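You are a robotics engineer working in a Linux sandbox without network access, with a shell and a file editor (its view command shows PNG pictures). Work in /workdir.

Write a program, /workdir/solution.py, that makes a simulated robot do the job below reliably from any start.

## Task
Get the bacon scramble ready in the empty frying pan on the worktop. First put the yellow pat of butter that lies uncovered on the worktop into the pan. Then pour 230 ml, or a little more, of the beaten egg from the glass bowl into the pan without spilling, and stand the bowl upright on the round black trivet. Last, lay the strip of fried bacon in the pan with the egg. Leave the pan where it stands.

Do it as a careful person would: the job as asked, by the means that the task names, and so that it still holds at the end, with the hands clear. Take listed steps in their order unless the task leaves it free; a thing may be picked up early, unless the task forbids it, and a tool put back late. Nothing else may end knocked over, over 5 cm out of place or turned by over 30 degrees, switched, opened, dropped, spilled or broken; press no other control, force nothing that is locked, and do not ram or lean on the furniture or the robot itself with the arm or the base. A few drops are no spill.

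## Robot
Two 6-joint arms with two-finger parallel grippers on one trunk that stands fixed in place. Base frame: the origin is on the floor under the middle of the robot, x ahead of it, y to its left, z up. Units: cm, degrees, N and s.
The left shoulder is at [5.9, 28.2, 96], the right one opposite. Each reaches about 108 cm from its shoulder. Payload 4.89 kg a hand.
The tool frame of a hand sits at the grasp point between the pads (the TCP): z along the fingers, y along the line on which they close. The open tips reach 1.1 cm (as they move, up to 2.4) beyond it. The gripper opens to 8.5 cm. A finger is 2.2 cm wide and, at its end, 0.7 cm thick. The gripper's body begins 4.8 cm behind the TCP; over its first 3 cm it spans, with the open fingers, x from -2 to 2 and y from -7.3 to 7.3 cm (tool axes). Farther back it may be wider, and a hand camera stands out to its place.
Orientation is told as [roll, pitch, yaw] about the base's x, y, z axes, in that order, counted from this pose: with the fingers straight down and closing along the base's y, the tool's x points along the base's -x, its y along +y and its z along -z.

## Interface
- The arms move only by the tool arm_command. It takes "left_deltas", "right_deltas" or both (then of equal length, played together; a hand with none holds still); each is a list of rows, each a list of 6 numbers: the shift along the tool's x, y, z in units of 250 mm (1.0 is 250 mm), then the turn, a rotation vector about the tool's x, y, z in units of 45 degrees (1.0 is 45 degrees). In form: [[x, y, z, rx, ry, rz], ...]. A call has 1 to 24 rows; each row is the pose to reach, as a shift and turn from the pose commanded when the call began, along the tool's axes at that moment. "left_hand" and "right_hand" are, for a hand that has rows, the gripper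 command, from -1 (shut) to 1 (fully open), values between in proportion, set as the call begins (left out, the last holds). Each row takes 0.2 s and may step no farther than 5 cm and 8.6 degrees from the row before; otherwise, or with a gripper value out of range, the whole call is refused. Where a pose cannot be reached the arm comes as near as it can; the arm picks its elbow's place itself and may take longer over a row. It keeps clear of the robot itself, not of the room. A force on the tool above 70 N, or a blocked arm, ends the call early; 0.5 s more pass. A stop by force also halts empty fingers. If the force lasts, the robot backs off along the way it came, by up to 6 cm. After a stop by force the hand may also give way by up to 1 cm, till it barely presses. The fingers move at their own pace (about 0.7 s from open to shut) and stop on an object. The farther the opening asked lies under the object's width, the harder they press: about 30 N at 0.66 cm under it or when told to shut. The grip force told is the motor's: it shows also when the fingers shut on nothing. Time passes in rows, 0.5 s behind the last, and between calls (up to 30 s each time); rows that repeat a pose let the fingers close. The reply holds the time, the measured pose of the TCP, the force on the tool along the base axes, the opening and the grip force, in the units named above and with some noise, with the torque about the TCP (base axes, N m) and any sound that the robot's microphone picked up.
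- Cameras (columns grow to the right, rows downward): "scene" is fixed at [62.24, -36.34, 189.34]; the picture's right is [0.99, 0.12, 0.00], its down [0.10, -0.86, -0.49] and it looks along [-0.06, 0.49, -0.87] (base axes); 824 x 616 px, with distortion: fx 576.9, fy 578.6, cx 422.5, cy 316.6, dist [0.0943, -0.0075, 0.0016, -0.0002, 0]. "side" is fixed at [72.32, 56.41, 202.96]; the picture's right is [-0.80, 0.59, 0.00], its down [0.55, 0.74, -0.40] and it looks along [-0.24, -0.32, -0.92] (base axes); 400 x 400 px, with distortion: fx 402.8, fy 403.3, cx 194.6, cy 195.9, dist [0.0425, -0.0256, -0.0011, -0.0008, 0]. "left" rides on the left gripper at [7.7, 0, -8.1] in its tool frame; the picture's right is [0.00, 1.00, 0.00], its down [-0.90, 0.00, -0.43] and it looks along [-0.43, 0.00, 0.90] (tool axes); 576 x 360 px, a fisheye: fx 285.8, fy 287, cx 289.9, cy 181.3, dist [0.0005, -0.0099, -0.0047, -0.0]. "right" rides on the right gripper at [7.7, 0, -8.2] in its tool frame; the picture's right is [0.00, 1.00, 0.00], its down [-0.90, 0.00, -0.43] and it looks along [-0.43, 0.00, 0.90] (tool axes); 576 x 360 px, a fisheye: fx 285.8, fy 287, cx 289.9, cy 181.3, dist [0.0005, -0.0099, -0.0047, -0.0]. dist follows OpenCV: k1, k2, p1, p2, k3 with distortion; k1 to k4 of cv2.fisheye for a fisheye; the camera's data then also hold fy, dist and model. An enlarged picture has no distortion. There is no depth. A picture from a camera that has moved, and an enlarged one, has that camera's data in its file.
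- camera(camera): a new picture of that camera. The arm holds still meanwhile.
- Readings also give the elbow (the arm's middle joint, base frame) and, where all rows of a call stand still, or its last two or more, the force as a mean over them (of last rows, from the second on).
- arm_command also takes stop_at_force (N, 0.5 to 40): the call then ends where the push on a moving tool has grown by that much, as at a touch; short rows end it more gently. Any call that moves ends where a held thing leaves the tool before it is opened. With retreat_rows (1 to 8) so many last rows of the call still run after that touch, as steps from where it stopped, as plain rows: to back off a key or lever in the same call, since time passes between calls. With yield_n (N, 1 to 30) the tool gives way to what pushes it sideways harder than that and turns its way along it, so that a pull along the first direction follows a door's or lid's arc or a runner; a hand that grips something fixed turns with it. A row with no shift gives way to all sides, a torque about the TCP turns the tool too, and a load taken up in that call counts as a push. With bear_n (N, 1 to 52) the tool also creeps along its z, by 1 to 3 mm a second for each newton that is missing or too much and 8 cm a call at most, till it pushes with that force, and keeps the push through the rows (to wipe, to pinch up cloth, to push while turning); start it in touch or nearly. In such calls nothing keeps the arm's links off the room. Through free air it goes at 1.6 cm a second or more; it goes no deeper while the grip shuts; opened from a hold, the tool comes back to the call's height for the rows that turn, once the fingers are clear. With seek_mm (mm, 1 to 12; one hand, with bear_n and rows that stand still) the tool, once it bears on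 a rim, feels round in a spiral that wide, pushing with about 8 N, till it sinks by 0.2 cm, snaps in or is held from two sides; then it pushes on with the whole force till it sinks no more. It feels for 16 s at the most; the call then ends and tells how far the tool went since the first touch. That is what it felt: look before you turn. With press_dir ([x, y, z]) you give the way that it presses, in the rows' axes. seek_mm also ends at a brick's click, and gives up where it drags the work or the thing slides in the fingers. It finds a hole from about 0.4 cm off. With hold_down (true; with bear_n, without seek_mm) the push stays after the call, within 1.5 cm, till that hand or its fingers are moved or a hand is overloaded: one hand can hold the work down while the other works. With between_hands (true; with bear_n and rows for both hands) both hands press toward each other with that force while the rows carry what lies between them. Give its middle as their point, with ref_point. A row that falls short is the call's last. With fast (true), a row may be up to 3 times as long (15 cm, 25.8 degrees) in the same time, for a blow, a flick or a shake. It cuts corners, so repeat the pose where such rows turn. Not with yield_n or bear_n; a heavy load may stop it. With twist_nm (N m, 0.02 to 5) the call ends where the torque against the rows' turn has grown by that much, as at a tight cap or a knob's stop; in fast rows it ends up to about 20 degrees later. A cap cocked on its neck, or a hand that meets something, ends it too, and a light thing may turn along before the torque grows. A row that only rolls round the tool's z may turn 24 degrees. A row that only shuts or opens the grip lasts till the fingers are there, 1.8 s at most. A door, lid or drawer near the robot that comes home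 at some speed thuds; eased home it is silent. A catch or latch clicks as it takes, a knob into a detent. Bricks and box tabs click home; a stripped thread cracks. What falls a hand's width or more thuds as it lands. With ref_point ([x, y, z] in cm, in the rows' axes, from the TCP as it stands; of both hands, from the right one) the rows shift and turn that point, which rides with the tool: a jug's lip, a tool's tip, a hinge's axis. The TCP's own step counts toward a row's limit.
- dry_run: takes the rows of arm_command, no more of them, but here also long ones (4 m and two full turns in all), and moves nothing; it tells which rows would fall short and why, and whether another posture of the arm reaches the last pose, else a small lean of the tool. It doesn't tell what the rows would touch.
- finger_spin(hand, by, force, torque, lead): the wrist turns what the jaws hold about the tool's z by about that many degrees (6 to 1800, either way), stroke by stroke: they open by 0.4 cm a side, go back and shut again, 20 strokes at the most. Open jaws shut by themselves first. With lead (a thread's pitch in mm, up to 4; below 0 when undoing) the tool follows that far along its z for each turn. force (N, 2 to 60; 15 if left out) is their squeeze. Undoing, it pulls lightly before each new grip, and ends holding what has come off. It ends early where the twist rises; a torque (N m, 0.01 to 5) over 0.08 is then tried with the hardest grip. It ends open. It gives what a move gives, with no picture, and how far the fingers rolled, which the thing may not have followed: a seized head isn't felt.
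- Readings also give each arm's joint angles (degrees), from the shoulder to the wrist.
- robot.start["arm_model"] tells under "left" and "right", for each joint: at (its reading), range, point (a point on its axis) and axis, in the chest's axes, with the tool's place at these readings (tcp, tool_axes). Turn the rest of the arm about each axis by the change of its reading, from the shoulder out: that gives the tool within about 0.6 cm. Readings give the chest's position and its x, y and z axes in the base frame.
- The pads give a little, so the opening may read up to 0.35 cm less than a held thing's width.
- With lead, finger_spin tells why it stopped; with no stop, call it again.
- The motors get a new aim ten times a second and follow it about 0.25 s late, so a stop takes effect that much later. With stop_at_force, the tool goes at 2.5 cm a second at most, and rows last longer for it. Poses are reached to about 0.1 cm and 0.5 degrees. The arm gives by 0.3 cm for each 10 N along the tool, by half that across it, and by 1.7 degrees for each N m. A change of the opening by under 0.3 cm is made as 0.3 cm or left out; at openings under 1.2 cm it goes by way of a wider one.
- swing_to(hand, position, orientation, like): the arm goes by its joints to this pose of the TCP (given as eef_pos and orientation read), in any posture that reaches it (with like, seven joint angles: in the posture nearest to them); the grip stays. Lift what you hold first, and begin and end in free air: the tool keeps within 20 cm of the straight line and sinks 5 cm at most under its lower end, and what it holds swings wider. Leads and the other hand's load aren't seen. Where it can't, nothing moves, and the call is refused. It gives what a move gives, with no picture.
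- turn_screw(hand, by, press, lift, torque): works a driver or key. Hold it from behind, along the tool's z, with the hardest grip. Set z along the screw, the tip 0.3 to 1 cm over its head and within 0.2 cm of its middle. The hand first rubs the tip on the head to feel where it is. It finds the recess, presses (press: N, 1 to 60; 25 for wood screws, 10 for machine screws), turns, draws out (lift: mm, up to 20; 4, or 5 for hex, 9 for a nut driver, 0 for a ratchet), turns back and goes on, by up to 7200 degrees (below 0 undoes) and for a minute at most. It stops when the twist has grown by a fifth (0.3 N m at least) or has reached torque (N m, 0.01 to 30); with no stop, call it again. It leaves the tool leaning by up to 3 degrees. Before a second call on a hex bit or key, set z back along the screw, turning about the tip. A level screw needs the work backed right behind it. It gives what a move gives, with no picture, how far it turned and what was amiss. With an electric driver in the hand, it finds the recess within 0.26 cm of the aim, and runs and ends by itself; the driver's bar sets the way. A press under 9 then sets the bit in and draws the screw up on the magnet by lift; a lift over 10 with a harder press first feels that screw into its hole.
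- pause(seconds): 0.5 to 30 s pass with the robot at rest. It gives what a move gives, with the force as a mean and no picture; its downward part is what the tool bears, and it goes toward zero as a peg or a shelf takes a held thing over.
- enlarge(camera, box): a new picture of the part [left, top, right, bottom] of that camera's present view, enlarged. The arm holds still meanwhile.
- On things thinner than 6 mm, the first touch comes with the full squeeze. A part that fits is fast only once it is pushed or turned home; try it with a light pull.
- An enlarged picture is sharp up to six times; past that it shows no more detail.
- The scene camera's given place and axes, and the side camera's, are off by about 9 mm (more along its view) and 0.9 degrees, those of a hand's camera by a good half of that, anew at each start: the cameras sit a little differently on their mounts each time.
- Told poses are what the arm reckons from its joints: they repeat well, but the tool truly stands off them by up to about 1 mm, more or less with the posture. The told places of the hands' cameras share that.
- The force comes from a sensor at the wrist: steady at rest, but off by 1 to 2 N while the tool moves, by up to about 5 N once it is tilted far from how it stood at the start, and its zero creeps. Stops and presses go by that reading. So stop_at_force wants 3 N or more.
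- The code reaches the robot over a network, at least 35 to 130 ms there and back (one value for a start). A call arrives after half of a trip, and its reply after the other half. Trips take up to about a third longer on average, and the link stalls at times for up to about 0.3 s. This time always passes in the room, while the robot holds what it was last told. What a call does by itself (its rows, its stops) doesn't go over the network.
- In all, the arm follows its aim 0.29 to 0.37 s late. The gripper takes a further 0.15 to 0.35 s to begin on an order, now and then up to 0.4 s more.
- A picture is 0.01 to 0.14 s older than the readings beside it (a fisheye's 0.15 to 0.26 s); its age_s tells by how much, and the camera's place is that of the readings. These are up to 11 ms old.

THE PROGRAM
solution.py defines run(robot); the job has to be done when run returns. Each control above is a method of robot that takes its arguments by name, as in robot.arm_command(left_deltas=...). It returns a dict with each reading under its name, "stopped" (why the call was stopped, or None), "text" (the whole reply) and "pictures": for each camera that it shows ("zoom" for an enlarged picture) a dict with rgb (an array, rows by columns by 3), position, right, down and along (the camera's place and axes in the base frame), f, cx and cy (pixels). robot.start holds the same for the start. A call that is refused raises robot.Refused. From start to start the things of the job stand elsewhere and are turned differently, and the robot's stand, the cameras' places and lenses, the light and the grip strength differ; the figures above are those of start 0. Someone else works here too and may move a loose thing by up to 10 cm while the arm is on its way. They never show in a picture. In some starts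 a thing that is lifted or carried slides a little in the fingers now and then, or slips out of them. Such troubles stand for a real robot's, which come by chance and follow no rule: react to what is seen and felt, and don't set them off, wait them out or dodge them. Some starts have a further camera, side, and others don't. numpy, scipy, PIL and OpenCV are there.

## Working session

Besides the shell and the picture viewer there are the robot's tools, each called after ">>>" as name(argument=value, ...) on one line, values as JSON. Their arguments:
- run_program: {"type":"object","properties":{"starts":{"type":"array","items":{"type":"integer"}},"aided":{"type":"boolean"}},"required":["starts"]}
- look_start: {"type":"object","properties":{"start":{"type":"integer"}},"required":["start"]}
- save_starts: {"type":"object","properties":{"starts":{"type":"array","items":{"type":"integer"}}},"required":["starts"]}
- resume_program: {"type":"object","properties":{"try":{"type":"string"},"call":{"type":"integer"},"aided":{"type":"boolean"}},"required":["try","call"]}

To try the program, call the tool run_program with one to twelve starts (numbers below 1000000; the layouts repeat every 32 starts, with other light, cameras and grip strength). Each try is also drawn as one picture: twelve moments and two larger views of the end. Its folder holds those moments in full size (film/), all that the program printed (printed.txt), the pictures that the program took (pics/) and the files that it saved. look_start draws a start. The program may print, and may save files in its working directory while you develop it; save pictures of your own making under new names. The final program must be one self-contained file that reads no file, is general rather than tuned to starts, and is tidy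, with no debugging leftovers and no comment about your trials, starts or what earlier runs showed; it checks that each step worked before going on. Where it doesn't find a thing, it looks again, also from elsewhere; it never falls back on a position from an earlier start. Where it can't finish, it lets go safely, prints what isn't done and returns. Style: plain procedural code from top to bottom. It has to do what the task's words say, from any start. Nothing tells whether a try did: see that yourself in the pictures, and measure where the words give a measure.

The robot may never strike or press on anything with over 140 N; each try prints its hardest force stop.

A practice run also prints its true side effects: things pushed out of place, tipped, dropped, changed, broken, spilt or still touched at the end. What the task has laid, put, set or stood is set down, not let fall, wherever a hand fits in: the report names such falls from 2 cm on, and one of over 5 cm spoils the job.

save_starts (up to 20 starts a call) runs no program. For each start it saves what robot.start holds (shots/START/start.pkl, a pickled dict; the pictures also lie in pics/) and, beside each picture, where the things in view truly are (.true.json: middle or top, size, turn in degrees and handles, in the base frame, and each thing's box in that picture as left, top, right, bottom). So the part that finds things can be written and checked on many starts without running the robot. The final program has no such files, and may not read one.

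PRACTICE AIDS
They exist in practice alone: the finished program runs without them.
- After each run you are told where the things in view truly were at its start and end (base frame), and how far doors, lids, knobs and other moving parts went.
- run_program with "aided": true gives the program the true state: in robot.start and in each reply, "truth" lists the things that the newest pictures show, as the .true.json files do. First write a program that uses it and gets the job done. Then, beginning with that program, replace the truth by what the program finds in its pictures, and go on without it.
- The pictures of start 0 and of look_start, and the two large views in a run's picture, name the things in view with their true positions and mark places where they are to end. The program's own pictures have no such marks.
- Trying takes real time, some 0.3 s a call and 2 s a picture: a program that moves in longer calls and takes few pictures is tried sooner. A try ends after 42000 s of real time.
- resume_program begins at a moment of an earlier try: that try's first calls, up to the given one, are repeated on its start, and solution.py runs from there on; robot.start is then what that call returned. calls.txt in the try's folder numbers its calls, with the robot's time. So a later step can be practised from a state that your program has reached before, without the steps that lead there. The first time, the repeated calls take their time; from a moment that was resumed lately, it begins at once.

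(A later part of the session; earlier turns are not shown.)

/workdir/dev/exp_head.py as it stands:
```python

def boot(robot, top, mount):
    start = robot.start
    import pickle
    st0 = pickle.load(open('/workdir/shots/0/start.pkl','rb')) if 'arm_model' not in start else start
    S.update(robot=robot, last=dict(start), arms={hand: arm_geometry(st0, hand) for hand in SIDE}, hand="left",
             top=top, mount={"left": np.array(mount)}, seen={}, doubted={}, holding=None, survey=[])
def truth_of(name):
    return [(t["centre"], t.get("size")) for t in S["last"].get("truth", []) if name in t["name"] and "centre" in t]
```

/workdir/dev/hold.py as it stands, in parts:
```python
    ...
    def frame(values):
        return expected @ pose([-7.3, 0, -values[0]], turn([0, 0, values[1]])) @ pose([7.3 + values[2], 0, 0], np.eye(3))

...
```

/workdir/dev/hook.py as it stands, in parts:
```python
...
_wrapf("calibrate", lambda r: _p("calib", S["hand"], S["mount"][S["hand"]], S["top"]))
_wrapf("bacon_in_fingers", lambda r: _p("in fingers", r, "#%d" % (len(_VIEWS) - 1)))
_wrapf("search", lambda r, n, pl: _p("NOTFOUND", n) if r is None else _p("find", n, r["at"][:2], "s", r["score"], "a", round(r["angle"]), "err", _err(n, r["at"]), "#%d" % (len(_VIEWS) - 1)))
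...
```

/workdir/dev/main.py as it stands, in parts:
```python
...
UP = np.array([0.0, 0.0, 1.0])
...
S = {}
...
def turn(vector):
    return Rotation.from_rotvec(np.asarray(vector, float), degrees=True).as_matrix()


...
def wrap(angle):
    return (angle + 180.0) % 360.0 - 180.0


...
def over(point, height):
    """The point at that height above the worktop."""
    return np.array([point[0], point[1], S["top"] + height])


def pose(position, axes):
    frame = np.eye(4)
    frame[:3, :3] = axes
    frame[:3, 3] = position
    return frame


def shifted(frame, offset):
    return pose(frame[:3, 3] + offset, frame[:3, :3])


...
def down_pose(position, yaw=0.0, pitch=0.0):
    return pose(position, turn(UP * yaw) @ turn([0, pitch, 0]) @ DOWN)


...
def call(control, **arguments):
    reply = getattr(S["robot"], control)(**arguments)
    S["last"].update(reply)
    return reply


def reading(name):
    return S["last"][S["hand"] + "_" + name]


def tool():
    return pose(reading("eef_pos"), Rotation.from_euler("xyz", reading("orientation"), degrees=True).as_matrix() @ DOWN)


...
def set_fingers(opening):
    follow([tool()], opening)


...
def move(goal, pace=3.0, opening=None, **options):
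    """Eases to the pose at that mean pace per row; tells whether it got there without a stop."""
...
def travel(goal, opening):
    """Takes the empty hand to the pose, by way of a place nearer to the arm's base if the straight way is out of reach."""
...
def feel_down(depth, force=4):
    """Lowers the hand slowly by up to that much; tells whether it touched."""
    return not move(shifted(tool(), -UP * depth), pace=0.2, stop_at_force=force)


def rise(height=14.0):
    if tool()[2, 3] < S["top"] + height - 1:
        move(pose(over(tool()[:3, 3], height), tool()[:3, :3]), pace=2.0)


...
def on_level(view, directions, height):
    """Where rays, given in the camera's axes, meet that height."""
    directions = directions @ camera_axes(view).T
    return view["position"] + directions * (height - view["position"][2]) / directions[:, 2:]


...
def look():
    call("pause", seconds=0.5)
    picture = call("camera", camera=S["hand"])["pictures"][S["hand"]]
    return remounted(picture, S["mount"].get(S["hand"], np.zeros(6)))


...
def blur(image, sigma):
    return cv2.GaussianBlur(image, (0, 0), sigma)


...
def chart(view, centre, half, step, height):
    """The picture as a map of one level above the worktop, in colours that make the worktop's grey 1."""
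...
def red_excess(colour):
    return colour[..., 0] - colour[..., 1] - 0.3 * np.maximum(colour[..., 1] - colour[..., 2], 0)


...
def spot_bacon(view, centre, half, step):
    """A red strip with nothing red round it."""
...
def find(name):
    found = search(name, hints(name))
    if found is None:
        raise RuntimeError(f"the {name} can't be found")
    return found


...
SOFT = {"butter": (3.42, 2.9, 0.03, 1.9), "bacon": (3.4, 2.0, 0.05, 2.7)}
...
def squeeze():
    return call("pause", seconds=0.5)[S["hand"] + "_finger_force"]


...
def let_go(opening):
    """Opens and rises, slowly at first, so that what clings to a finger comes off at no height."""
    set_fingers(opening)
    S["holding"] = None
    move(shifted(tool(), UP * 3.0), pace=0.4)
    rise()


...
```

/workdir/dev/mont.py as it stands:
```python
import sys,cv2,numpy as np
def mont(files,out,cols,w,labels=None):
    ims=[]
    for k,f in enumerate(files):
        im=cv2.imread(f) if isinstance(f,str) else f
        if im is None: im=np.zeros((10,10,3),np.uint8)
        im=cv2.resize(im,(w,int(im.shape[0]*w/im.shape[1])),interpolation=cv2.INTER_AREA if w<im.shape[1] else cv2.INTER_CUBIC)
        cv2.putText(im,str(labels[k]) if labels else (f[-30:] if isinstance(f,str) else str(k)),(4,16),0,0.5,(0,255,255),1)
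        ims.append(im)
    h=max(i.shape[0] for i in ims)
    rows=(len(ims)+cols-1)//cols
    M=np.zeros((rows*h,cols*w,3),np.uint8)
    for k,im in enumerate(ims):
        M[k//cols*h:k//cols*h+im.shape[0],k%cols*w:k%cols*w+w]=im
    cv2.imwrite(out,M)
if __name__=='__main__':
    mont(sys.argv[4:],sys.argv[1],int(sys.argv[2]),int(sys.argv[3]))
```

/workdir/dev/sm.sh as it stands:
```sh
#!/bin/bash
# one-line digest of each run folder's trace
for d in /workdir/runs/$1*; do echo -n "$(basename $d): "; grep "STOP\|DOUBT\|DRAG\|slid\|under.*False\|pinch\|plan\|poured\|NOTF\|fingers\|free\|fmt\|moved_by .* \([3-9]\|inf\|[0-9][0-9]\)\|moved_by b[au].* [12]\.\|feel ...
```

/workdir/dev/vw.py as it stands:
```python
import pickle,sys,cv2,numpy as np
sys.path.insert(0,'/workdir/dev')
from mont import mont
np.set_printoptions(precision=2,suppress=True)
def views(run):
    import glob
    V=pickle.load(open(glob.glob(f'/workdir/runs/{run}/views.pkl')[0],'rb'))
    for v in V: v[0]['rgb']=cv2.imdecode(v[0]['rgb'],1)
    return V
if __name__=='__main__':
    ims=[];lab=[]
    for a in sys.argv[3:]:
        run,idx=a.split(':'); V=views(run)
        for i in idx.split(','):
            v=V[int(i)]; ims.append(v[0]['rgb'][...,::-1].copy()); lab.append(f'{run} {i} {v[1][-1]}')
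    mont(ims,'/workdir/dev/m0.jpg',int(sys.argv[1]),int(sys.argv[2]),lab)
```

>>> run_program(starts=[2,5,9,10,12,13,14,17])

```text
start 2: the program ran to its end; ended at 479 s after 297 calls; force stops 0; side effects: none; picture: runs/015_start2/film.png
truly, at the start (base frame, cm): pat of butter middle [53.0, -5.0, 91.7]; pan top [51.7, 34.4, 91.4], turned 90.0 degrees; glass mixing bowl middle [73.0, 5.0, 94.8], turned -90.0 degrees; frying pan middle [51.7, 44.0, 95.2], turned 90.0 degrees; trivet top [46.1, -20.8, 92.8], turned -125.0 degrees; strip of fried bacon middle [56.1, 6.0, 91.3], turned -39.0 degrees; trivet middle [46.1, -20.8, 91.9], turned -125.0 degrees; toaster browning dial middle [81.7, 43.5, 94.8], turned to 100.0 degrees (shut 0.0, open 250.0); toaster cancel button middle [82.0, 49.5, 94.8], slid to -0.0 (shut 0.0, open 0.2); toaster lever middle [92.6, 46.5, 103.6], slid to -0.0 (shut 0.0, open 7.6)
truly, at the end (base frame, cm): pat of butter middle [51.6, 38.0, 93.1]; pan top [51.7, 34.4, 91.4], turned 90.0 degrees; glass mixing bowl middle [46.0, -21.1, 96.6], turned -97.0 degrees; frying pan middle [51.7, 43.9, 95.2], turned 90.0 degrees; trivet top [46.1, -20.8, 92.8], turned -125.0 degrees; strip of fried bacon middle [51.5, 30.2, 91.7], turned 7.0 degrees
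truly, parts that move: toaster browning dial turns from 0 (shut) to 250 (open) degrees: 100 at the start, 100 to 100 on the way, 100 at the end; toaster cancel button slides from 0 (shut) to 2 (open) mm: -0 at the start, -0 to -0 on the way, -0 at the end; toaster lever slides from 0 (shut) to 76 (open) mm: -0 at the start, -0 to -0 on the way, -0 at the end; top drawer slides from 0 (shut) to 630 (open) mm: 0 at the start, 0 to 0 on the way, 0 at the end; egg carton lid turns from 0 (shut) to 150 (open) degrees: -0 at the start, -0 to -0 on the way, -0 at the end; range oven dial turns from 0 (shut) to 260 (open) degrees: 0 at the start, 0 to 0 on the way, 0 at the end; second drawer slides from 0 (shut) to 630 (open) mm: 0 at the start, 0 to 0 on the way, 0 at the end
Done: put the butter in the pan
Egg poured: 246 ml
Done: pour the egg
Done: stand the bowl on the trivet
Done: lay the bacon in the pan

start 5: the program ran to its end; ended at 525 s after 321 calls; force stops 0; side effects: none; picture: runs/015_start5/film.png
truly, at the start (base frame, cm): pat of butter middle [53.0, -5.0, 91.7]; pan top [58.4, 38.2, 91.4], turned 91.0 degrees; glass mixing bowl middle [79.5, 14.8, 94.8], turned -10.0 degrees; frying pan middle [58.3, 47.7, 95.2], turned 91.0 degrees; trivet top [47.5, -23.3, 92.8], turned -177.0 degrees; strip of fried bacon middle [46.4, -9.7, 91.3], turned -6.0 degrees; trivet middle [47.5, -23.3, 91.9], turned -177.0 degrees
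truly, at the end (base frame, cm): pat of butter middle [58.4, 45.1, 93.1]; pan top [58.4, 38.2, 91.4], turned 91.0 degrees; glass mixing bowl middle [47.6, -23.4, 96.6], turned -10.0 degrees; frying pan middle [58.3, 47.7, 95.2], turned 91.0 degrees; trivet top [47.5, -23.3, 92.8], turned -177.0 degrees; strip of fried bacon middle [58.3, 37.5, 91.7], turned 7.0 degrees
truly, parts that move: toaster browning dial turns from 0 (shut) to 250 (open) degrees: 100 at the start, 100 to 100 on the way, 100 at the end; toaster cancel button slides from 0 (shut) to 2 (open) mm: -0 at the start, -0 to -0 on the way, -0 at the end; top drawer slides from 0 (shut) to 630 (open) mm: 0 at the start, 0 to 0 on the way, 0 at the end; toaster lever slides from 0 (shut) to 76 (open) mm: -0 at the start, -0 to -0 on the way, -0 at the end; egg carton lid turns from 0 (shut) to 150 (open) degrees: -0 at the start, -0 to -0 on the way, -0 at the end; second drawer slides from 0 (shut) to 630 (open) mm: 0 at the start, 0 to 0 on the way, 0 at the end; range oven dial turns from 0 (shut) to 260 (open) degrees: 0 at the start, 0 to 0 on the way, 0 at the end; range front right knob turns from 0 (shut) to 160 (open) degrees: 0 at the start, 0 to 0 on the way, 0 at the end
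Done: put the butter in the pan
Egg poured: 249 ml
Done: pour the egg
Done: stand the bowl on the trivet
Done: lay the bacon in the pan

start 9: the program ran to its end; ended at 694 s after 420 calls; force stops 0; side effects: none; picture: runs/015_start9/film.png
truly, at the start (base frame, cm): pat of butter middle [53.0, 5.0, 91.7]; pan top [50.3, 44.9, 91.4], turned 60.0 degrees; glass mixing bowl middle [71.0, 17.2, 94.8], turned -86.0 degrees; frying pan middle [55.1, 53.2, 95.2], turned 60.0 degrees; trivet top [44.4, -31.7, 92.8], turned -79.0 degrees; strip of fried bacon middle [42.7, 5.5, 91.3], turned 113.0 degrees; trivet middle [44.4, -31.7, 91.9], turned -79.0 degrees
truly, at the end (base frame, cm): pat of butter middle [50.3, 50.3, 92.1]; pan top [50.3, 45.1, 91.4], turned 60.0 degrees; glass mixing bowl middle [44.5, -31.9, 96.6], turned -85.0 degrees; frying pan middle [55.1, 53.4, 95.2], turned 60.0 degrees; trivet top [44.4, -31.7, 92.8], turned -79.0 degrees; strip of fried bacon middle [50.2, 42.7, 91.7], turned -173.0 degrees; trivet middle [44.4, -31.7, 91.9], turned -79.0 degrees; dish cloth middle [51.0, -65.4, 91.1], its own corners [[38.9, -55.8, 91.1], [41.0, -76.2, 91.1], [61.7, -74.2, 91.5], [59.6, -53.9, 91.1]], 100% lying open; slice of thick bread middle [75.1, -33.2, 93.7]; bread board middle [75.0, -27.0, 91.8], turned -90.0 degrees; slice of thick bread middle [74.5, -21.0, 93.8]
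truly, parts that move: toaster browning dial turns from 0 (shut) to 250 (open) degrees: 100 at the start, 100 to 100 on the way, 100 at the end; top drawer slides from 0 (shut) to 630 (open) mm: 0 at the start, 0 to 0 on the way, 0 at the end; toaster cancel button slides from 0 (shut) to 2 (open) mm: -0 at the start, -0 to -0 on the way, -0 at the end; toaster lever slides from 0 (shut) to 76 (open) mm: -0 at the start, -0 to -0 on the way, -0 at the end; egg carton lid turns from 0 (shut) to 150 (open) degrees: -0 at the start, -0 to -0 on the way, -0 at the end; range oven dial turns from 0 (shut) to 260 (open) degrees: 0 at the start, 0 to 0 on the way, 0 at the end; second drawer slides from 0 (shut) to 630 (open) mm: 0 at the start, 0 to 0 on the way, 0 at the end
Done: put the butter in the pan
Egg poured: 257 ml
Done: pour the egg
Done: stand the bowl on the trivet
Done: lay the bacon in the pan

start 10: the program ran to its end; ended at 510 s after 301 calls; force stops 0; side effects: none; picture: runs/015_start10/film.png
truly, at the start (base frame, cm): pat of butter middle [58.0, 0.0, 91.7]; pan top [68.9, 40.2, 91.4], turned 91.0 degrees; glass mixing bowl middle [72.4, 12.6, 94.8], turned -88.0 degrees; frying pan middle [68.8, 49.7, 95.2], turned 91.0 degrees; trivet top [50.1, -39.5, 92.8], turned 87.0 degrees; strip of fried bacon middle [48.2, -5.4, 91.3], turned 3.0 degrees; trivet middle [50.1, -39.5, 91.9], turned 87.0 degrees
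truly, at the end (base frame, cm): pat of butter middle [69.1, 46.5, 93.1]; pan top [68.9, 40.2, 91.4], turned 91.0 degrees; glass mixing bowl middle [50.0, -39.8, 96.6], turned -87.0 degrees; frying pan middle [68.8, 49.7, 95.2], turned 91.0 degrees; trivet top [50.1, -39.5, 92.8], turned 87.0 degrees; strip of fried bacon middle [68.8, 39.0, 91.7], turned 6.0 degrees; trivet middle [50.1, -39.5, 91.9], turned 87.0 degrees
truly, parts that move: toaster browning dial turns from 0 (shut) to 250 (open) degrees: 100 at the start, 100 to 100 on the way, 100 at the end; top drawer slides from 0 (shut) to 630 (open) mm: 0 at the start, 0 to 0 on the way, 0 at the end; egg carton lid turns from 0 (shut) to 150 (open) degrees: -0 at the start, -0 to -0 on the way, -0 at the end; toaster cancel button slides from 0 (shut) to 2 (open) mm: -0 at the start, -0 to -0 on the way, -0 at the end; toaster lever slides from 0 (shut) to 76 (open) mm: -0 at the start, -0 to -0 on the way, -0 at the end; range oven dial turns from 0 (shut) to 260 (open) degrees: 0 at the start, 0 to 0 on the way, 0 at the end; left base cupboard door turns from 0 (shut) to 108 (open) degrees: 0 at the start, 0 to 0 on the way, 0 at the end; second drawer slides from 0 (shut) to 630 (open) mm: 0 at the start, 0 to 0 on the way, 0 at the end
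Done: put the butter in the pan
Egg poured: 253 ml
Done: pour the egg
Done: stand the bowl on the trivet
Done: lay the bacon in the pan

start 12: the program ran to its end; ended at 539 s after 339 calls; force stops 0; side effects: bacon strip broken; picture: runs/015_start12/film.png
truly, at the start (base frame, cm): pat of butter middle [53.0, 0.0, 91.7]; pan top [57.0, 43.2, 91.4], turned 98.0 degrees; glass mixing bowl middle [76.5, 16.1, 94.8], turned -72.0 degrees; frying pan middle [55.6, 52.6, 95.2], turned 98.0 degrees; trivet top [53.9, -27.9, 92.8], turned -177.0 degrees; strip of fried bacon middle [44.4, -10.5, 91.3], turned -175.0 degrees; toaster browning dial middle [81.7, 48.5, 94.8], turned to 100.0 degrees (shut 0.0, open 250.0); trivet middle [53.9, -27.9, 91.9], turned -177.0 degrees
truly, at the end (base frame, cm): pat of butter middle [57.0, 48.1, 92.1]; pan top [57.0, 43.2, 91.4], turned 98.0 degrees; glass mixing bowl middle [54.0, -28.1, 96.6], turned -71.0 degrees; frying pan middle [55.6, 52.6, 95.2], turned 98.0 degrees; trivet top [53.9, -27.9, 92.8], turned -177.0 degrees; strip of fried bacon middle [57.1, 40.6, 91.7], turned -173.0 degrees; dish cloth middle [51.0, -70.4, 91.1], its own corners [[38.9, -60.8, 91.1], [41.0, -81.2, 91.1], [61.7, -79.2, 91.5], [59.6, -58.9, 91.1]], 100% lying open
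truly, parts that move: toaster browning dial turns from 0 (shut) to 250 (open) degrees: 100 at the start, 100 to 100 on the way, 100 at the end; top drawer slides from 0 (shut) to 630 (open) mm: 0 at the start, 0 to 0 on the way, 0 at the end; toaster lever slides from 0 (shut) to 76 (open) mm: -0 at the start, -0 to -0 on the way, -0 at the end; egg carton lid turns from 0 (shut) to 150 (open) degrees: -0 at the start, -0 to -0 on the way, -0 at the end; toaster cancel button slides from 0 (shut) to 2 (open) mm: -0 at the start, -0 to -0 on the way, -0 at the end; second drawer slides from 0 (shut) to 630 (open) mm: 0 at the start, 0 to 0 on the way, 0 at the end; range oven dial turns from 0 (shut) to 260 (open) degrees: 0 at the start, 0 to 0 on the way, 0 at the end; range front right knob turns from 0 (shut) to 160 (open) degrees: 0 at the start, 0 to 0 on the way, 0 at the end
Done: put the butter in the pan
Egg poured: 254 ml
Done: pour the egg
Done: stand the bowl on the trivet
Done: lay the bacon in the pan

start 13: the program ran to its end; ended at 477 s after 309 calls; force stops 0; side effects: none; picture: runs/015_start13/film.png
truly, at the start (base frame, cm): pat of butter middle [58.0, 5.0, 91.7]; pan top [54.6, 45.0, 91.4], turned 63.0 degrees; glass mixing bowl middle [78.0, 15.0, 94.8], turned -90.0 degrees; frying pan middle [58.9, 53.5, 95.2], turned 63.0 degrees; trivet top [51.2, -18.0, 92.8], turned -85.0 degrees; strip of fried bacon middle [48.0, 13.7, 91.3], turned -102.0 degrees; trivet middle [51.2, -18.0, 91.9], turned -85.0 degrees
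truly, at the end (base frame, cm): pat of butter middle [54.6, 50.1, 92.1]; pan top [54.6, 45.0, 91.4], turned 63.0 degrees; glass mixing bowl middle [51.1, -18.3, 96.6], turned -92.0 degrees; frying pan middle [58.9, 53.5, 95.2], turned 63.0 degrees; trivet top [51.2, -18.0, 92.8], turned -85.0 degrees; strip of fried bacon middle [54.8, 42.3, 91.7], turned -175.0 degrees; dish cloth middle [56.0, -65.4, 91.1], its own corners [[43.9, -55.8, 91.1], [46.0, -76.2, 91.1], [66.7, -74.2, 91.5], [64.6, -53.9, 91.1]], 100% lying open
truly, parts that move: toaster browning dial turns from 0 (shut) to 250 (open) degrees: 100 at the start, 100 to 100 on the way, 100 at the end; top drawer slides from 0 (shut) to 630 (open) mm: 0 at the start, 0 to 0 on the way, 0 at the end; toaster cancel button slides from 0 (shut) to 2 (open) mm: -0 at the start, -0 to -0 on the way, -0 at the end; egg carton lid turns from 0 (shut) to 150 (open) degrees: -0 at the start, -0 to -0 on the way, -0 at the end; toaster lever slides from 0 (shut) to 76 (open) mm: -0 at the start, -0 to -0 on the way, -0 at the end; range oven dial turns from 0 (shut) to 260 (open) degrees: 0 at the start, 0 to 0 on the way, 0 at the end; second drawer slides from 0 (shut) to 630 (open) mm: 0 at the start, 0 to 0 on the way, 0 at the end
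Done: put the butter in the pan
Egg poured: 253 ml
Done: pour the egg
Done: stand the bowl on the trivet
The bacon left the fingers over the pan and shows nowhere round it.
Done: lay the bacon in the pan

start 14: the program ran to its end; ended at 496 s after 304 calls; force stops 0; side effects: none; picture: runs/015_start14/film.png
truly, at the start (base frame, cm): pat of butter middle [53.0, -5.0, 91.7]; pan top [64.9, 40.2, 91.4], turned 175.0 degrees; glass mixing bowl middle [75.9, 12.8, 94.8], turned 124.0 degrees; frying pan middle [55.4, 41.1, 95.2], turned 175.0 degrees; trivet top [46.6, -34.7, 92.8], turned -12.0 degrees; strip of fried bacon middle [51.6, -15.0, 91.3], turned 115.0 degrees; trivet middle [46.6, -34.7, 91.9], turned -12.0 degrees
truly, at the end (base frame, cm): pat of butter middle [64.7, 45.2, 92.1]; pan top [64.9, 40.2, 91.4], turned 175.0 degrees; glass mixing bowl middle [46.5, -34.8, 96.6], turned 123.0 degrees; frying pan middle [55.4, 41.1, 95.2], turned 175.0 degrees; trivet top [46.6, -34.7, 92.8], turned -12.0 degrees; strip of fried bacon middle [65.1, 37.6, 91.7], turned -174.0 degrees; trivet middle [46.6, -34.7, 91.9], turned -12.0 degrees
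truly, parts that move: toaster browning dial turns from 0 (shut) to 250 (open) degrees: 100 at the start, 100 to 100 on the way, 100 at the end; top drawer slides from 0 (shut) to 630 (open) mm: 0 at the start, 0 to 0 on the way, 0 at the end; toaster lever slides from 0 (shut) to 76 (open) mm: -0 at the start, -0 to -0 on the way, -0 at the end; egg carton lid turns from 0 (shut) to 150 (open) degrees: -0 at the start, -0 to -0 on the way, -0 at the end; toaster cancel button slides from 0 (shut) to 2 (open) mm: -0 at the start, -0 to -0 on the way, -0 at the end; second drawer slides from 0 (shut) to 630 (open) mm: 0 at the start, 0 to 0 on the way, 0 at the end; range oven dial turns from 0 (shut) to 260 (open) degrees: 0 at the start, 0 to 0 on the way, 0 at the end; range front right knob turns from 0 (shut) to 160 (open) degrees: 0 at the start, 0 to 0 on the way, 0 at the end
Done: put the butter in the pan
Egg poured: 253 ml
Done: pour the egg
Done: stand the bowl on the trivet
Done: lay the bacon in the pan

start 17: the program ran to its end; ended at 512 s after 304 calls; force stops 0; side effects: none; picture: runs/015_start17/film.png
truly, at the start (base frame, cm): pat of butter middle [58.0, 5.0, 91.7]; pan top [68.0, 40.0, 91.4], turned 90.0 degrees; glass mixing bowl middle [74.0, 16.7, 94.8], turned -179.0 degrees; frying pan middle [68.0, 49.5, 95.2], turned 90.0 degrees; trivet top [53.8, -29.7, 92.8], turned 145.0 degrees; strip of fried bacon middle [48.3, 13.7, 91.3], turned 90.0 degrees; trivet middle [53.8, -29.7, 91.9], turned 145.0 degrees
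truly, at the end (base frame, cm): pat of butter middle [67.9, 44.5, 92.1]; pan top [68.0, 40.0, 91.4], turned 90.0 degrees; glass mixing bowl middle [53.8, -29.9, 96.6], turned -180.0 degrees; frying pan middle [68.0, 49.5, 95.2], turned 90.0 degrees; trivet top [53.8, -29.7, 92.8], turned 145.0 degrees; strip of fried bacon middle [67.9, 36.9, 91.7], turned 6.0 degrees; dish cloth middle [56.0, -65.4, 91.1], its own corners [[43.9, -55.8, 91.1], [46.0, -76.2, 91.1], [66.7, -74.2, 91.5], [64.6, -53.9, 91.1]], 100% lying open
truly, parts that move: toaster browning dial turns from 0 (shut) to 250 (open) degrees: 100 at the start, 100 to 100 on the way, 100 at the end; top drawer slides from 0 (shut) to 630 (open) mm: 0 at the start, 0 to 0 on the way, 0 at the end; toaster cancel button slides from 0 (shut) to 2 (open) mm: -0 at the start, -0 to -0 on the way, -0 at the end; egg carton lid turns from 0 (shut) to 150 (open) degrees: -0 at the start, -0 to -0 on the way, -0 at the end; toaster lever slides from 0 (shut) to 76 (open) mm: -0 at the start, -0 to -0 on the way, -0 at the end; second drawer slides from 0 (shut) to 630 (open) mm: 0 at the start, 0 to 0 on the way, 0 at the end; range oven dial turns from 0 (shut) to 260 (open) degrees: 0 at the start, 0 to 0 on the way, 0 at the end
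Done: put the butter in the pan
Egg poured: 258 ml
Done: pour the egg
Done: stand the bowl on the trivet
Done: lay the bacon in the pan
```

```bash
cd /workdir; dev/sm.sh 015 | sed "s/plan ('left', -70, -70)/P/g; s/poured True tilt/T/g; s/in fingers/if/g"; grep -A14 "under trivet" runs/015_start12/trace.txt | cut -c1-110; grep -h "pinch bacon" runs/0*/trace.txt | cut -d' ' -f5,6 | tr '\n' ';'
```

```text
015_start10: 131 pinch butter True 3.2 2.5; 187 P; 251 T 50.8; 305 P; 484 pinch bacon True 2.8 3.; 499 if True #56; 505 if False #57; 
015_start12: 124 pinch butter True 3.29 2.2; 175 P; 238 T 52.92; 289 P; 514 pinch bacon True 2.59 2.8; 529 if True #56; 536 if False #57; 
015_start13: 116 pinch butter True 3.29 2.3; 168 P; 219 slid 0.35 #25; 222 slid 0.35 #26; 224 slid 0.35 #27; 232 T 51.66; 284 P; 438 pinch bacon True 2.81 2.9; 449 STOP bacon 4 left the tool; [54.52 42.47 96.63] off 0.68 w 2.66; 450 if False #52; 473 NOTFOUND bacon; 
015_start14: 101 pinch butter True 3.19 2.5; 153 P; 191 slid -0.35 #23; 216 T 57.1; 268 P; 362 STOP None None [ 38.46 -36.1 104.02] off 0.83 w 8.53; 466 STOP None 1 left the tool; [ 51.5 -14.92 93.52] off 0.01 w 2.79; 471 pinch bacon True 2.76 3.1; 486 if True #56; 492 if False #57; 
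015_start17: 118 pinch butter True 3.29 2.4; 170 P; 233 T 57.63; 286 P; 309 slid 0.35 #39; 314 slid 0.35 #40; 318 slid -0.05 #41; 323 slid -0.05 #43; 486 pinch bacon True 2.79 3.5; 501 if True #56; 508 if False #57; 
015_start2: 125 pinch butter True 3.28 2.6; 178 P; 230 slid 0.65 #25; 234 slid 1.1 #26; 236 slid 1.1 #27; 245 T 46.51; 298 P; 453 STOP None 1 left the tool; [56.14 5.89 93.44] off 0.06 w 3.6; 457 pinch bacon True 2.8 2.6; 469 if True #52; 476 if False #53; 
015_start5: 134 pinch butter True 3.2 2.; 187 P; 250 T 48.21; 301 P; 409 DRAG [46.48 -9.55 91.67] 3.37; 486 STOP None 1 left the tool; [46.3 -6.25 93.55] off 0.02 w 3.12; 502 pinch bacon True 2.8 3.2; 515 if True #54; 522 if False #55; 
015_start9: 108 pinch butter True 3.33 2.; 158 P; 222 T 57.23; 274 P; 377 STOP None None [ 36.82 -33.61 104.04] off 1.37 w 8.53; 380 STOP None None [ 36.86 -33.7 104.14] off 14. w 8.53; 452 pinch bacon True 2.79 3.5; 458 STOP bacon 17 left the tool; [49.14 37.71 99.73] off 4.92 w 2.92; 493 STOP None None [47.47 22.4 93.6 ] off 1.82 w 0.; 497 DRAG [48.75 32.73 91.55] 8.24; 528 STOP None None [46.26 21.24 95.27] off 2.01 w 0.; 532 DRAG [48.24 33.25 91.55] 8.64; 570 DRAG [48.08 30.23 91.55] 5.4; 674 pinch bacon True 2.75 3.8; 685 if True #67; 691 if False #68; 
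322 under trivet True #42
328 feel True 98.17 -4.4
342 find bowl [ 53.96 -28.01] s 1.01 a -90 err  #44
376 calib right [-0.11 -0.06  0.02 -0.33  0.09 -0.58] 90.94
391 gauge [ 54.05 -28.09  92.74] 1.96 177 err 
406 find pan [57.   43.12] s 0.64 a 0 err  #52
412 find bacon [ 44.39 -10.64] s 0.94 a 5 err  #53
417 there bacon True #54
421 feel True 93.13 1.8
514 pinch bacon True 2.59 2.8
524 under pan True #55
528 feel False 95.04 1.2
529 in fingers True #56
536 in fingers False #57
```

```bash
cd /workdir; awk '$2>416 && $2<428' runs/015_start12/calls.txt | tr '\n' ';'; echo; awk '$2>422 && $2<517 {printf "%s", substr($4,1,1)}' runs/015_start12/calls.txt; echo; head -1 runs/015_start12/trace.txt; sed -n '/STOP bacon/,$p' runs/015_start9/trace.txt | cut -c1-110; python dev/vw.py 3 500 015_start12:54,55,56 015_start9:57,58,59
```

```text
248 417.0 s pause;249 417.1 s camera;250 418.7 s arm_command;251 421.1 s arm_command;252 422.4 s arm_command;253 423.7 s arm_command;254 425.2 s arm_command;255 426.2 s pause;256 427.7 s arm_command;
aaapaapaapaapaapaapaapaapaapaapaapaappppaappppaappppaapaapaapaappppaappppa
29 calib left [-0.38 -0.09 -0.06  0.14  0.2   0.03] 90.94
458 STOP bacon stopped in row 17 (left hand): the held thing left the tool; [49.14 37.71 99.73] off 4.92 w 2.9
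466 find pan [50.25 45.  ] s 0.55 a 0 err  #55
471 find bacon [48.75 32.73] s 0.93 a 168 err  #57
493 STOP None None [47.47 22.4  93.6 ] off 1.82 w 0.
497 DRAG [48.75 32.73 91.55] 8.24
504 find pan [50.25 45.  ] s 0.56 a 0 err  #58
507 find bacon [48.24 33.25] s 0.91 a 168 err  #59
528 STOP None None [46.26 21.24 95.27] off 2.01 w 0.
532 DRAG [48.24 33.25 91.55] 8.64
539 find pan [50.25 45.25] s 0.64 a 0 err  #60
542 find bacon [48.08 30.23] s 0.9 a -5 err  #61
570 DRAG [48.08 30.23 91.55] 5.4
577 find pan [50.25 45.25] s 0.65 a 0 err  #62
583 find bacon [47.28 24.29] s 0.96 a -4 err  #64
587 there bacon True #65
591 feel True 93.15 1.1
674 pinch bacon True 2.75 3.8
680 under pan True #66
684 feel False 94.98 1.
685 in fingers True #67
691 in fingers False #68
```

View /workdir/dev/m0.jpg

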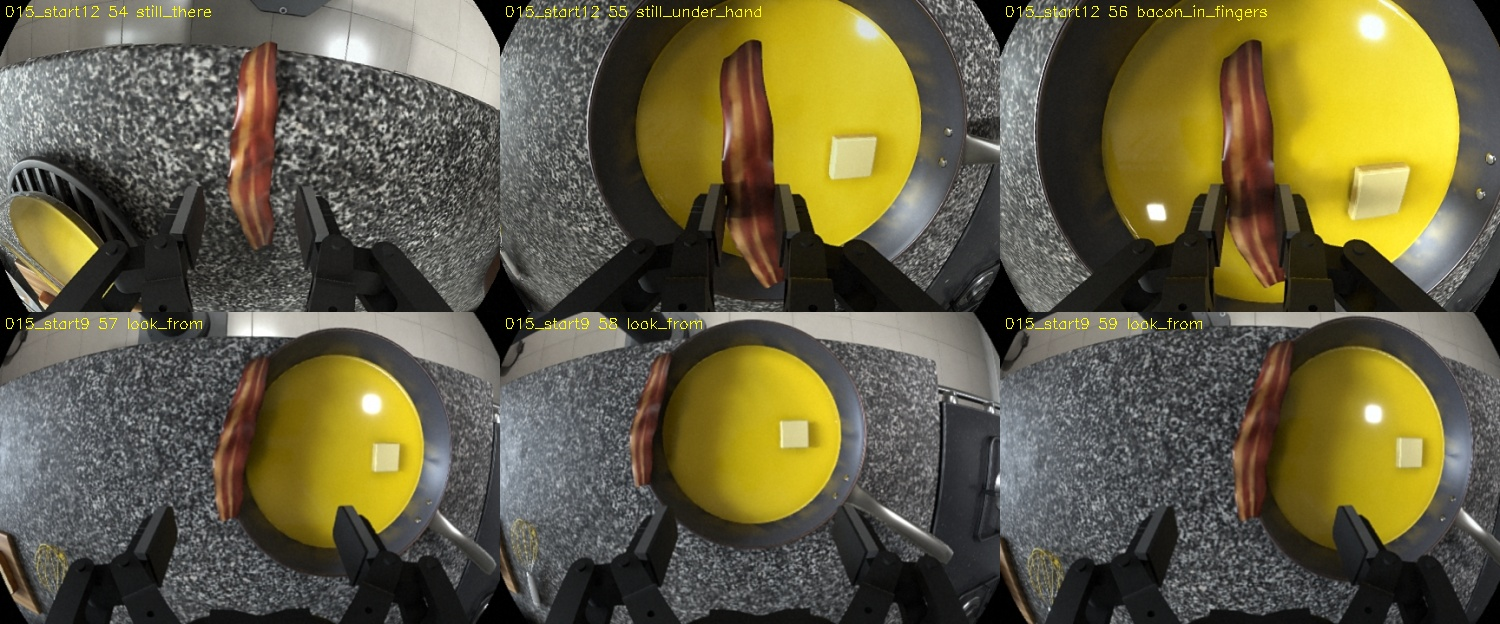

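```bash
cd /workdir; cat > /tmp/e.py <<'E'
def run(robot):
    boot(robot, 90.94, [-0.38,-0.09,-0.06,0.14,0.2,0.03])
    for opening in [3.4,3.2,3.0,2.95,2.9,2.85,2.8,2.75]:
        set_fingers(opening + 0.36)
        set_fingers(opening)
        a=(reading("grip_width"), reading("finger_force"))
        f=[squeeze() for _ in range(6)]
        print(opening, a, reading("grip_width"), f, round(np.mean(f),2), reading("wrist_force"))
E
cat dev/main.py dev/exp_head.py /tmp/e.py > solution.py
```

```text
(no output)
```

>>> resume_program(try="015_start12", call=252)

```text
start 12: the program ran to its end; ended at 496 s after 64 calls; force stops 0; side effects: bacon strip is still touched; picture: runs/016_start12/film.png
truly, at the start (base frame, cm): pat of butter middle [53.0, 0.0, 91.7]; pan top [57.0, 43.2, 91.4], turned 98.0 degrees; glass mixing bowl middle [76.5, 16.1, 94.8], turned -72.0 degrees; frying pan middle [55.6, 52.6, 95.2], turned 98.0 degrees; trivet top [53.9, -27.9, 92.8], turned -177.0 degrees; strip of fried bacon middle [44.4, -10.5, 91.3], turned -175.0 degrees; toaster browning dial middle [81.7, 48.5, 94.8], turned to 100.0 degrees (shut 0.0, open 250.0); trivet middle [53.9, -27.9, 91.9], turned -177.0 degrees
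truly, at the end (base frame, cm): pat of butter middle [57.0, 48.1, 92.1]; pan top [57.0, 43.2, 91.4], turned 98.0 degrees; glass mixing bowl middle [54.0, -28.1, 96.6], turned -71.0 degrees; frying pan middle [55.6, 52.6, 95.2], turned 98.0 degrees; trivet top [53.9, -27.9, 92.8], turned -177.0 degrees; strip of fried bacon middle [44.5, -10.5, 91.3], turned -169.0 degrees; trivet middle [53.9, -27.9, 91.9], turned -177.0 degrees; whisk middle [75.0, -4.9, 93.0], turned 159.0 degrees; slice of thick bread middle [74.5, -26.0, 93.8]; bread board middle [75.0, -32.0, 91.8], turned -90.0 degrees; slice of thick bread middle [75.1, -38.2, 93.7]; left base cupboard door middle [42.2, -12.6, 51.0], turned to 0.0 degrees (shut 0.0, open 108.0); dish cloth middle [51.0, -70.4, 91.1], its own corners [[38.9, -60.8, 91.1], [41.0, -81.2, 91.1], [61.7, -79.2, 91.5], [59.6, -58.9, 91.1]], 100% lying open
truly, parts that move: toaster browning dial turns from 0 (shut) to 250 (open) degrees: 100 at the start, 100 to 100 on the way, 100 at the end; top drawer slides from 0 (shut) to 630 (open) mm: 0 at the start, 0 to 0 on the way, 0 at the end; toaster lever slides from 0 (shut) to 76 (open) mm: -0 at the start, -0 to -0 on the way, -0 at the end; egg carton lid turns from 0 (shut) to 150 (open) degrees: -0 at the start, -0 to -0 on the way, -0 at the end; second drawer slides from 0 (shut) to 630 (open) mm: 0 at the start, 0 to 0 on the way, 0 at the end; range oven dial turns from 0 (shut) to 260 (open) degrees: 0 at the start, 0 to 0 on the way, 0 at the end; range front right knob turns from 0 (shut) to 160 (open) degrees: 0 at the start, 0 to 0 on the way, 0 at the end; left base cupboard door turns from 0 (shut) to 108 (open) degrees: 0 at the start, 0 to 0 on the way, 0 at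 the end
3.4 (3.43, 0.0) 3.43 [0.0, 0.2, 0.0, 0.1, 0.1, 0.1] 0.08 [-0.1, -0.5, 0.0]
3.2 (3.11, 0.0) 3.11 [0.1, 0.1, 0.2, 0.1, 0.0, 0.0] 0.08 [0.2, -0.3, 0.2]
3.0 (3.04, 1.1) 3.04 [0.5, 0.2, 1.3, 0.5, 0.4, 0.6] 0.58 [-0.1, -0.6, -0.1]
2.95 (3.01, 1.2) 3.01 [1.1, 1.2, 1.1, 1.8, 1.2, 1.0] 1.23 [-0.1, -0.7, 0.2]
2.9 (2.9, 0.8) 2.9 [1.2, 0.5, 1.1, 0.7, 0.3, 1.3] 0.85 [-0.6, -0.8, 3.1]
2.85 (2.9, 0.2) 2.9 [0.5, 0.2, 0.1, 0.6, 0.8, 0.6] 0.47 [-0.8, -0.3, 3.0]
2.8 (2.87, 1.6) 2.87 [1.6, 1.7, 1.5, 1.9, 1.9, 2.1] 1.78 [-0.7, 0.6, 0.7]
2.75 (2.83, 1.8) 2.83 [2.3, 2.4, 2.9, 2.4, 2.0, 2.1] 2.35 [-0.6, 0.4, 0.8]
```

```bash
cd /workdir; cat > /tmp/e.py <<'E'
def run(robot):
    boot(robot, 90.94, [-0.38,-0.09,-0.06,0.14,0.2,0.03])
    f=[squeeze() for _ in range(6)]
    look()
    print(reading("grip_width"), f, reading("wrist_force"), tool()[:3,3], [(t["centre"],t.get("yaw"),t.get("size")) for t in S["last"].get("truth", []) if "bacon" in t["name"]])
E
cat dev/main.py dev/exp_head.py /tmp/e.py > solution.py
```

```text
(no output)
```

>>> resume_program(try="015_start12", call=309, aided=true)

```text
start 12: the program ran to its end; ended at 503 s after 8 calls; force stops 0; side effects: bacon strip broken; picture: runs/017_start12/film.png
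truly, at the start (base frame, cm): pat of butter middle [53.0, 0.0, 91.7]; pan top [57.0, 43.2, 91.4], turned 98.0 degrees; glass mixing bowl middle [76.5, 16.1, 94.8], turned -72.0 degrees; frying pan middle [55.6, 52.6, 95.2], turned 98.0 degrees; trivet top [53.9, -27.9, 92.8], turned -177.0 degrees; strip of fried bacon middle [44.4, -10.5, 91.3], turned -175.0 degrees; toaster browning dial middle [81.7, 48.5, 94.8], turned to 100.0 degrees (shut 0.0, open 250.0); trivet middle [53.9, -27.9, 91.9], turned -177.0 degrees
truly, at the end (base frame, cm): pat of butter middle [57.0, 48.1, 92.1]; pan top [57.0, 43.2, 91.4], turned 98.0 degrees; glass mixing bowl middle [54.0, -28.1, 96.6], turned -71.0 degrees; frying pan middle [55.6, 52.6, 95.2], turned 98.0 degrees; trivet top [53.9, -27.9, 92.8], turned -177.0 degrees; strip of fried bacon middle [44.6, -10.5, 91.3], turned -168.0 degrees; trivet middle [53.9, -27.9, 91.9], turned -177.0 degrees; whisk middle [75.0, -4.9, 93.0], turned 159.0 degrees; slice of thick bread middle [74.5, -26.0, 93.8]; bread board middle [75.0, -32.0, 91.8], turned -90.0 degrees; slice of thick bread middle [75.1, -38.2, 93.7]; left base cupboard door middle [42.2, -12.6, 51.0], turned to 0.0 degrees (shut 0.0, open 108.0); dish cloth middle [51.0, -70.4, 91.1], its own corners [[38.9, -60.8, 91.1], [41.0, -81.2, 91.1], [61.7, -79.2, 91.5], [59.6, -58.9, 91.1]], 100% lying open
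truly, parts that move: toaster browning dial turns from 0 (shut) to 250 (open) degrees: 100 at the start, 100 to 100 on the way, 100 at the end; left base cupboard door turns from 0 (shut) to 108 (open) degrees: 0 at the start, 0 to 0 on the way, 0 at the end
2.69 [0.0, 0.1, 0.2, 0.1, 0.0, 0.0] [-0.8, -0.5, 0.5] [ 44.44 -10.58  93.58] [([44.6, -10.5, 91.3], -168.0, [15.6, 3.4, 0.6])]
```

>>> resume_program(try="015_start12", call=300)

```text
start 12: the program ran to its end; ended at 492 s after 8 calls; force stops 0; side effects: bacon strip is still touched; picture: runs/018_start12/film.png
truly, at the start (base frame, cm): pat of butter middle [53.0, 0.0, 91.7]; pan top [57.0, 43.2, 91.4], turned 98.0 degrees; glass mixing bowl middle [76.5, 16.1, 94.8], turned -72.0 degrees; frying pan middle [55.6, 52.6, 95.2], turned 98.0 degrees; trivet top [53.9, -27.9, 92.8], turned -177.0 degrees; strip of fried bacon middle [44.4, -10.5, 91.3], turned -175.0 degrees; toaster browning dial middle [81.7, 48.5, 94.8], turned to 100.0 degrees (shut 0.0, open 250.0); trivet middle [53.9, -27.9, 91.9], turned -177.0 degrees
truly, at the end (base frame, cm): pat of butter middle [57.0, 48.1, 92.1]; pan top [57.0, 43.2, 91.4], turned 98.0 degrees; glass mixing bowl middle [54.0, -28.1, 96.6], turned -71.0 degrees; frying pan middle [55.6, 52.6, 95.2], turned 98.0 degrees; trivet top [53.9, -27.9, 92.8], turned -177.0 degrees; strip of fried bacon middle [44.6, -10.5, 91.3], turned -170.0 degrees; trivet middle [53.9, -27.9, 91.9], turned -177.0 degrees; whisk middle [75.0, -4.9, 93.0], turned 159.0 degrees; slice of thick bread middle [74.5, -26.0, 93.8]; bread board middle [75.0, -32.0, 91.8], turned -90.0 degrees; slice of thick bread middle [75.1, -38.2, 93.7]; left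 base cupboard door middle [42.2, -12.6, 51.0], turned to 0.0 degrees (shut 0.0, open 108.0); dish cloth middle [51.0, -70.4, 91.1], its own corners [[38.9, -60.8, 91.1], [41.0, -81.2, 91.1], [61.7, -79.2, 91.5], [59.6, -58.9, 91.1]], 100% lying open
truly, parts that move: toaster browning dial turns from 0 (shut) to 250 (open) degrees: 100 at the start, 100 to 100 on the way, 100 at the end; left base cupboard door turns from 0 (shut) to 108 (open) degrees: 0 at the start, 0 to 0 on the way, 0 at the end
2.87 [2.5, 2.2, 3.3, 2.5, 2.5, 2.8] [-0.6, 0.1, 0.4] [ 44.45 -10.57  93.54] []
```

```bash
cd /workdir; cat > /tmp/a.py <<'E'
import sys,glob,os,pickle; sys.path.insert(0,'/workdir/dev')
from main import *
from vw import views
ims=[]
for r,i in (('015_start12',53),('015_start9',64),('011_start0',50)):
    v=views(r)[i]; S.update(top=v[6]); c=on_level(v[0],np.array([[0,-0.14,1.]]),91.6)[0]
    f=spot_bacon(v[0],c,24,0.125)
    g,col=chart(v[0],f['at'],10,0.05,0.6); red=red_excess(blur(col,2))>0.11
    P=(g[red]-f['at'])@turn(UP*f['angle'])
    print(r,round(f['angle']),' '.join('%d:%.2f/%.1f'%(s,np.percentile(q,[1,99]).mean(),np.ptp(np.percentile(q,[1,99]))) for s in range(-6,7) for q in [P[np.abs(P[:,0]-s)<.3,1]]))
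E
python /tmp/a.py
cat > /tmp/e.py <<'E'
def tip(view):
    rgb=view["rgb"].astype(np.float32); m=(red_excess(rgb)>0.12*rgb[...,0]+2)[:, 250:330]
    m=ndimage.binary_opening(m,iterations=2); rows=np.nonzero(m.sum(1)>8)[0]
    return (int(rows[0]), int(rows[-1])) if len(rows) else None
def run(robot):
    boot(robot, 90.94, [-0.38,-0.09,-0.06,0.14,0.2,0.03])
    S["seen"].update(bacon={"at":over((44.4,-10.6),0.6),"angle":5})
    rise()
    SOFT["bacon"]=(3.2,2.0,0.03,2.0)
    for twist,lift in [(0,.4),(-7,.4),(-7,.28),(0,.28),(-7,.22),(-7,.4),(-7,.28),(-7,.5)]:
        b=find("bacon"); frame=down_pose(over(b["at"],2.5), wrap(b["angle"]*2)/2+twist)
        travel(shifted(frame,UP*4),4.7); move(shifted(frame,UP*1.0),pace=1.0); feel_down(2.2)
        z=tool()[2,3]; move(pose([frame[0,3],frame[1,3],z+lift],frame[:3,:3]),pace=0.2)
        ser=[]
        for opening in np.arange(3.15,2.3,-0.03):
            set_fingers(opening+0.36); set_fingers(opening); f=np.mean([squeeze() for _ in range(3)]); ser.append("%.2f:%.1f/%.0f"%(reading("grip_width"),f,reading("wrist_force")[2]))
            if f>2.0: break
        o=tool(); t=[tip(look())]
        ok=move(shifted(o,UP*3),pace=0.5); t.append(tip(look()))
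        ok=ok and move(shifted(o,[3,12,3]),pace=1.0) and move(shifted(o,[1,0,3]),pace=1.0); t.append(tip(look()))
        call("pause",seconds=8); t.append(tip(look()))
        print(twist,lift,round(z,2),' '.join(ser[-7:]),ok,t,round(squeeze(),1))
        move(shifted(o,[1,0,0.1]),pace=0.5); let_go(4.7)
E
cat dev/main.py dev/exp_head.py /tmp/e.py > solution.py
```

```text
015_start12 5 -6:0.38/2.2 -5:0.40/2.4 -4:0.37/2.6 -3:0.24/2.7 -2:0.11/2.8 -1:0.08/2.9 0:0.00/2.9 1:-0.06/3.0 2:-0.14/3.0 3:-0.00/2.8 4:0.22/2.8 5:0.46/2.7 6:0.57/2.5
015_start9 -4 -6:0.37/2.2 -5:0.40/2.5 -4:0.36/2.6 -3:0.23/2.7 -2:4.30/11.1 -1:4.13/11.0 0:4.01/10.9 1:3.86/10.9 2:3.80/11.0 3:3.89/10.7 4:4.14/10.7 5:4.36/10.5 6:4.54/10.6
011_start0 133 -6:0.37/2.2 -5:0.41/2.4 -4:0.41/2.5 -3:0.31/2.7 -2:0.11/2.8 -1:0.08/2.9 0:0.04/2.9 1:-0.08/3.1 2:-0.14/3.0 3:-0.00/2.9 4:0.21/2.9 5:0.45/2.7 6:0.61/2.4
```

>>> resume_program(try="015_start12", call=252)

```text
start 12: the program ran to its end; ended at 1485 s after 798 calls; force stops 0; side effects: none; picture: runs/019_start12/film.png
truly, at the start (base frame, cm): pat of butter middle [53.0, 0.0, 91.7]; pan top [57.0, 43.2, 91.4], turned 98.0 degrees; glass mixing bowl middle [76.5, 16.1, 94.8], turned -72.0 degrees; frying pan middle [55.6, 52.6, 95.2], turned 98.0 degrees; trivet top [53.9, -27.9, 92.8], turned -177.0 degrees; strip of fried bacon middle [44.4, -10.5, 91.3], turned -175.0 degrees; toaster browning dial middle [81.7, 48.5, 94.8], turned to 100.0 degrees (shut 0.0, open 250.0); trivet middle [53.9, -27.9, 91.9], turned -177.0 degrees
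truly, at the end (base frame, cm): pat of butter middle [57.0, 48.1, 92.1]; pan top [57.0, 43.2, 91.4], turned 98.0 degrees; glass mixing bowl middle [54.0, -28.1, 96.6], turned -71.0 degrees; frying pan middle [55.6, 52.6, 95.2], turned 98.0 degrees; trivet top [53.9, -27.9, 92.8], turned -177.0 degrees; strip of fried bacon middle [51.1, -10.7, 91.3], turned -160.0 degrees; trivet middle [53.9, -27.9, 91.9], turned -177.0 degrees; whisk middle [75.0, -4.9, 93.0], turned 159.0 degrees; slice of thick bread middle [74.5, -26.0, 93.8]; bread board middle [75.0, -32.0, 91.8], turned -90.0 degrees; slice of thick bread middle [75.1, -38.2, 93.7]; dish cloth middle [51.0, -70.4, 91.1], its own corners [[38.9, -60.8, 91.1], [41.0, -81.2, 91.1], [61.7, -79.2, 91.5], [59.6, -58.9, 91.1]], 100% lying open
truly, parts that move: toaster browning dial turns from 0 (shut) to 250 (open) degrees: 100 at the start, 100 to 100 on the way, 100 at the end; left base cupboard door turns from 0 (shut) to 108 (open) degrees: 0 at the start, 0 to 0 on the way, 0 at the end
0 0.4 93.14 3.04:0.1/-0 3.04:0.1/-0 2.97:0.2/2 2.97:0.2/2 2.97:0.5/2 2.90:1.9/1 2.90:2.1/0 True [(44, 330), (45, 330), (45, 330), (45, 330)] 2.2
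-7 0.4 93.13 2.90:0.0/1 2.90:0.1/0 2.87:0.4/0 2.87:0.8/1 2.83:1.6/0 2.83:0.7/1 2.80:2.1/0 True [(41, 328), (41, 328), (41, 328), (41, 328)] 2.1
-7 0.28 93.12 3.01:0.1/-0 3.01:0.1/-0 2.90:0.4/-0 2.90:0.1/-0 2.90:0.1/-0 2.83:1.5/0 2.83:2.3/0 True [(44, 330), (44, 331), (44, 330), (44, 330)] 1.4
0 0.28 93.16 3.11:0.0/0 3.11:0.0/1 3.04:0.5/1 3.04:0.0/1 3.01:1.6/1 3.01:0.8/1 2.97:2.1/0 True [(47, 330), (47, 331), (48, 331), (47, 331)] 1.5
-7 0.22 93.15 2.90:0.2/0 2.90:0.1/0 2.97:0.1/0 2.87:1.4/0 2.90:0.9/0 2.87:1.5/1 2.87:2.9/0 True [(40, 329), (41, 329), (40, 329), (40, 329)] 2.7
-7 0.4 93.15 2.83:0.1/0 2.83:0.1/0 2.83:0.0/0 2.76:1.0/0 2.80:0.4/0 2.76:1.9/0 2.73:2.3/0 True [(43, 328), (43, 328), (43, 328), (43, 328)] 2.5
-7 0.28 93.14 3.01:0.1/0 2.87:0.0/0 2.87:0.0/0 2.87:0.1/0 2.83:1.2/0 2.83:0.6/0 2.83:2.7/0 True [(43, 330), (43, 330), (43, 330), (43, 330)] 2.7
-7 0.5 93.15 2.48:0.3/1 2.42:0.4/3 2.31:0.3/3 2.34:0.2/2 2.34:0.2/2 2.27:0.6/2 2.27:0.5/4 True [(46, 301), (44, 267), (21, 250), (21, 250)] 0.1
```

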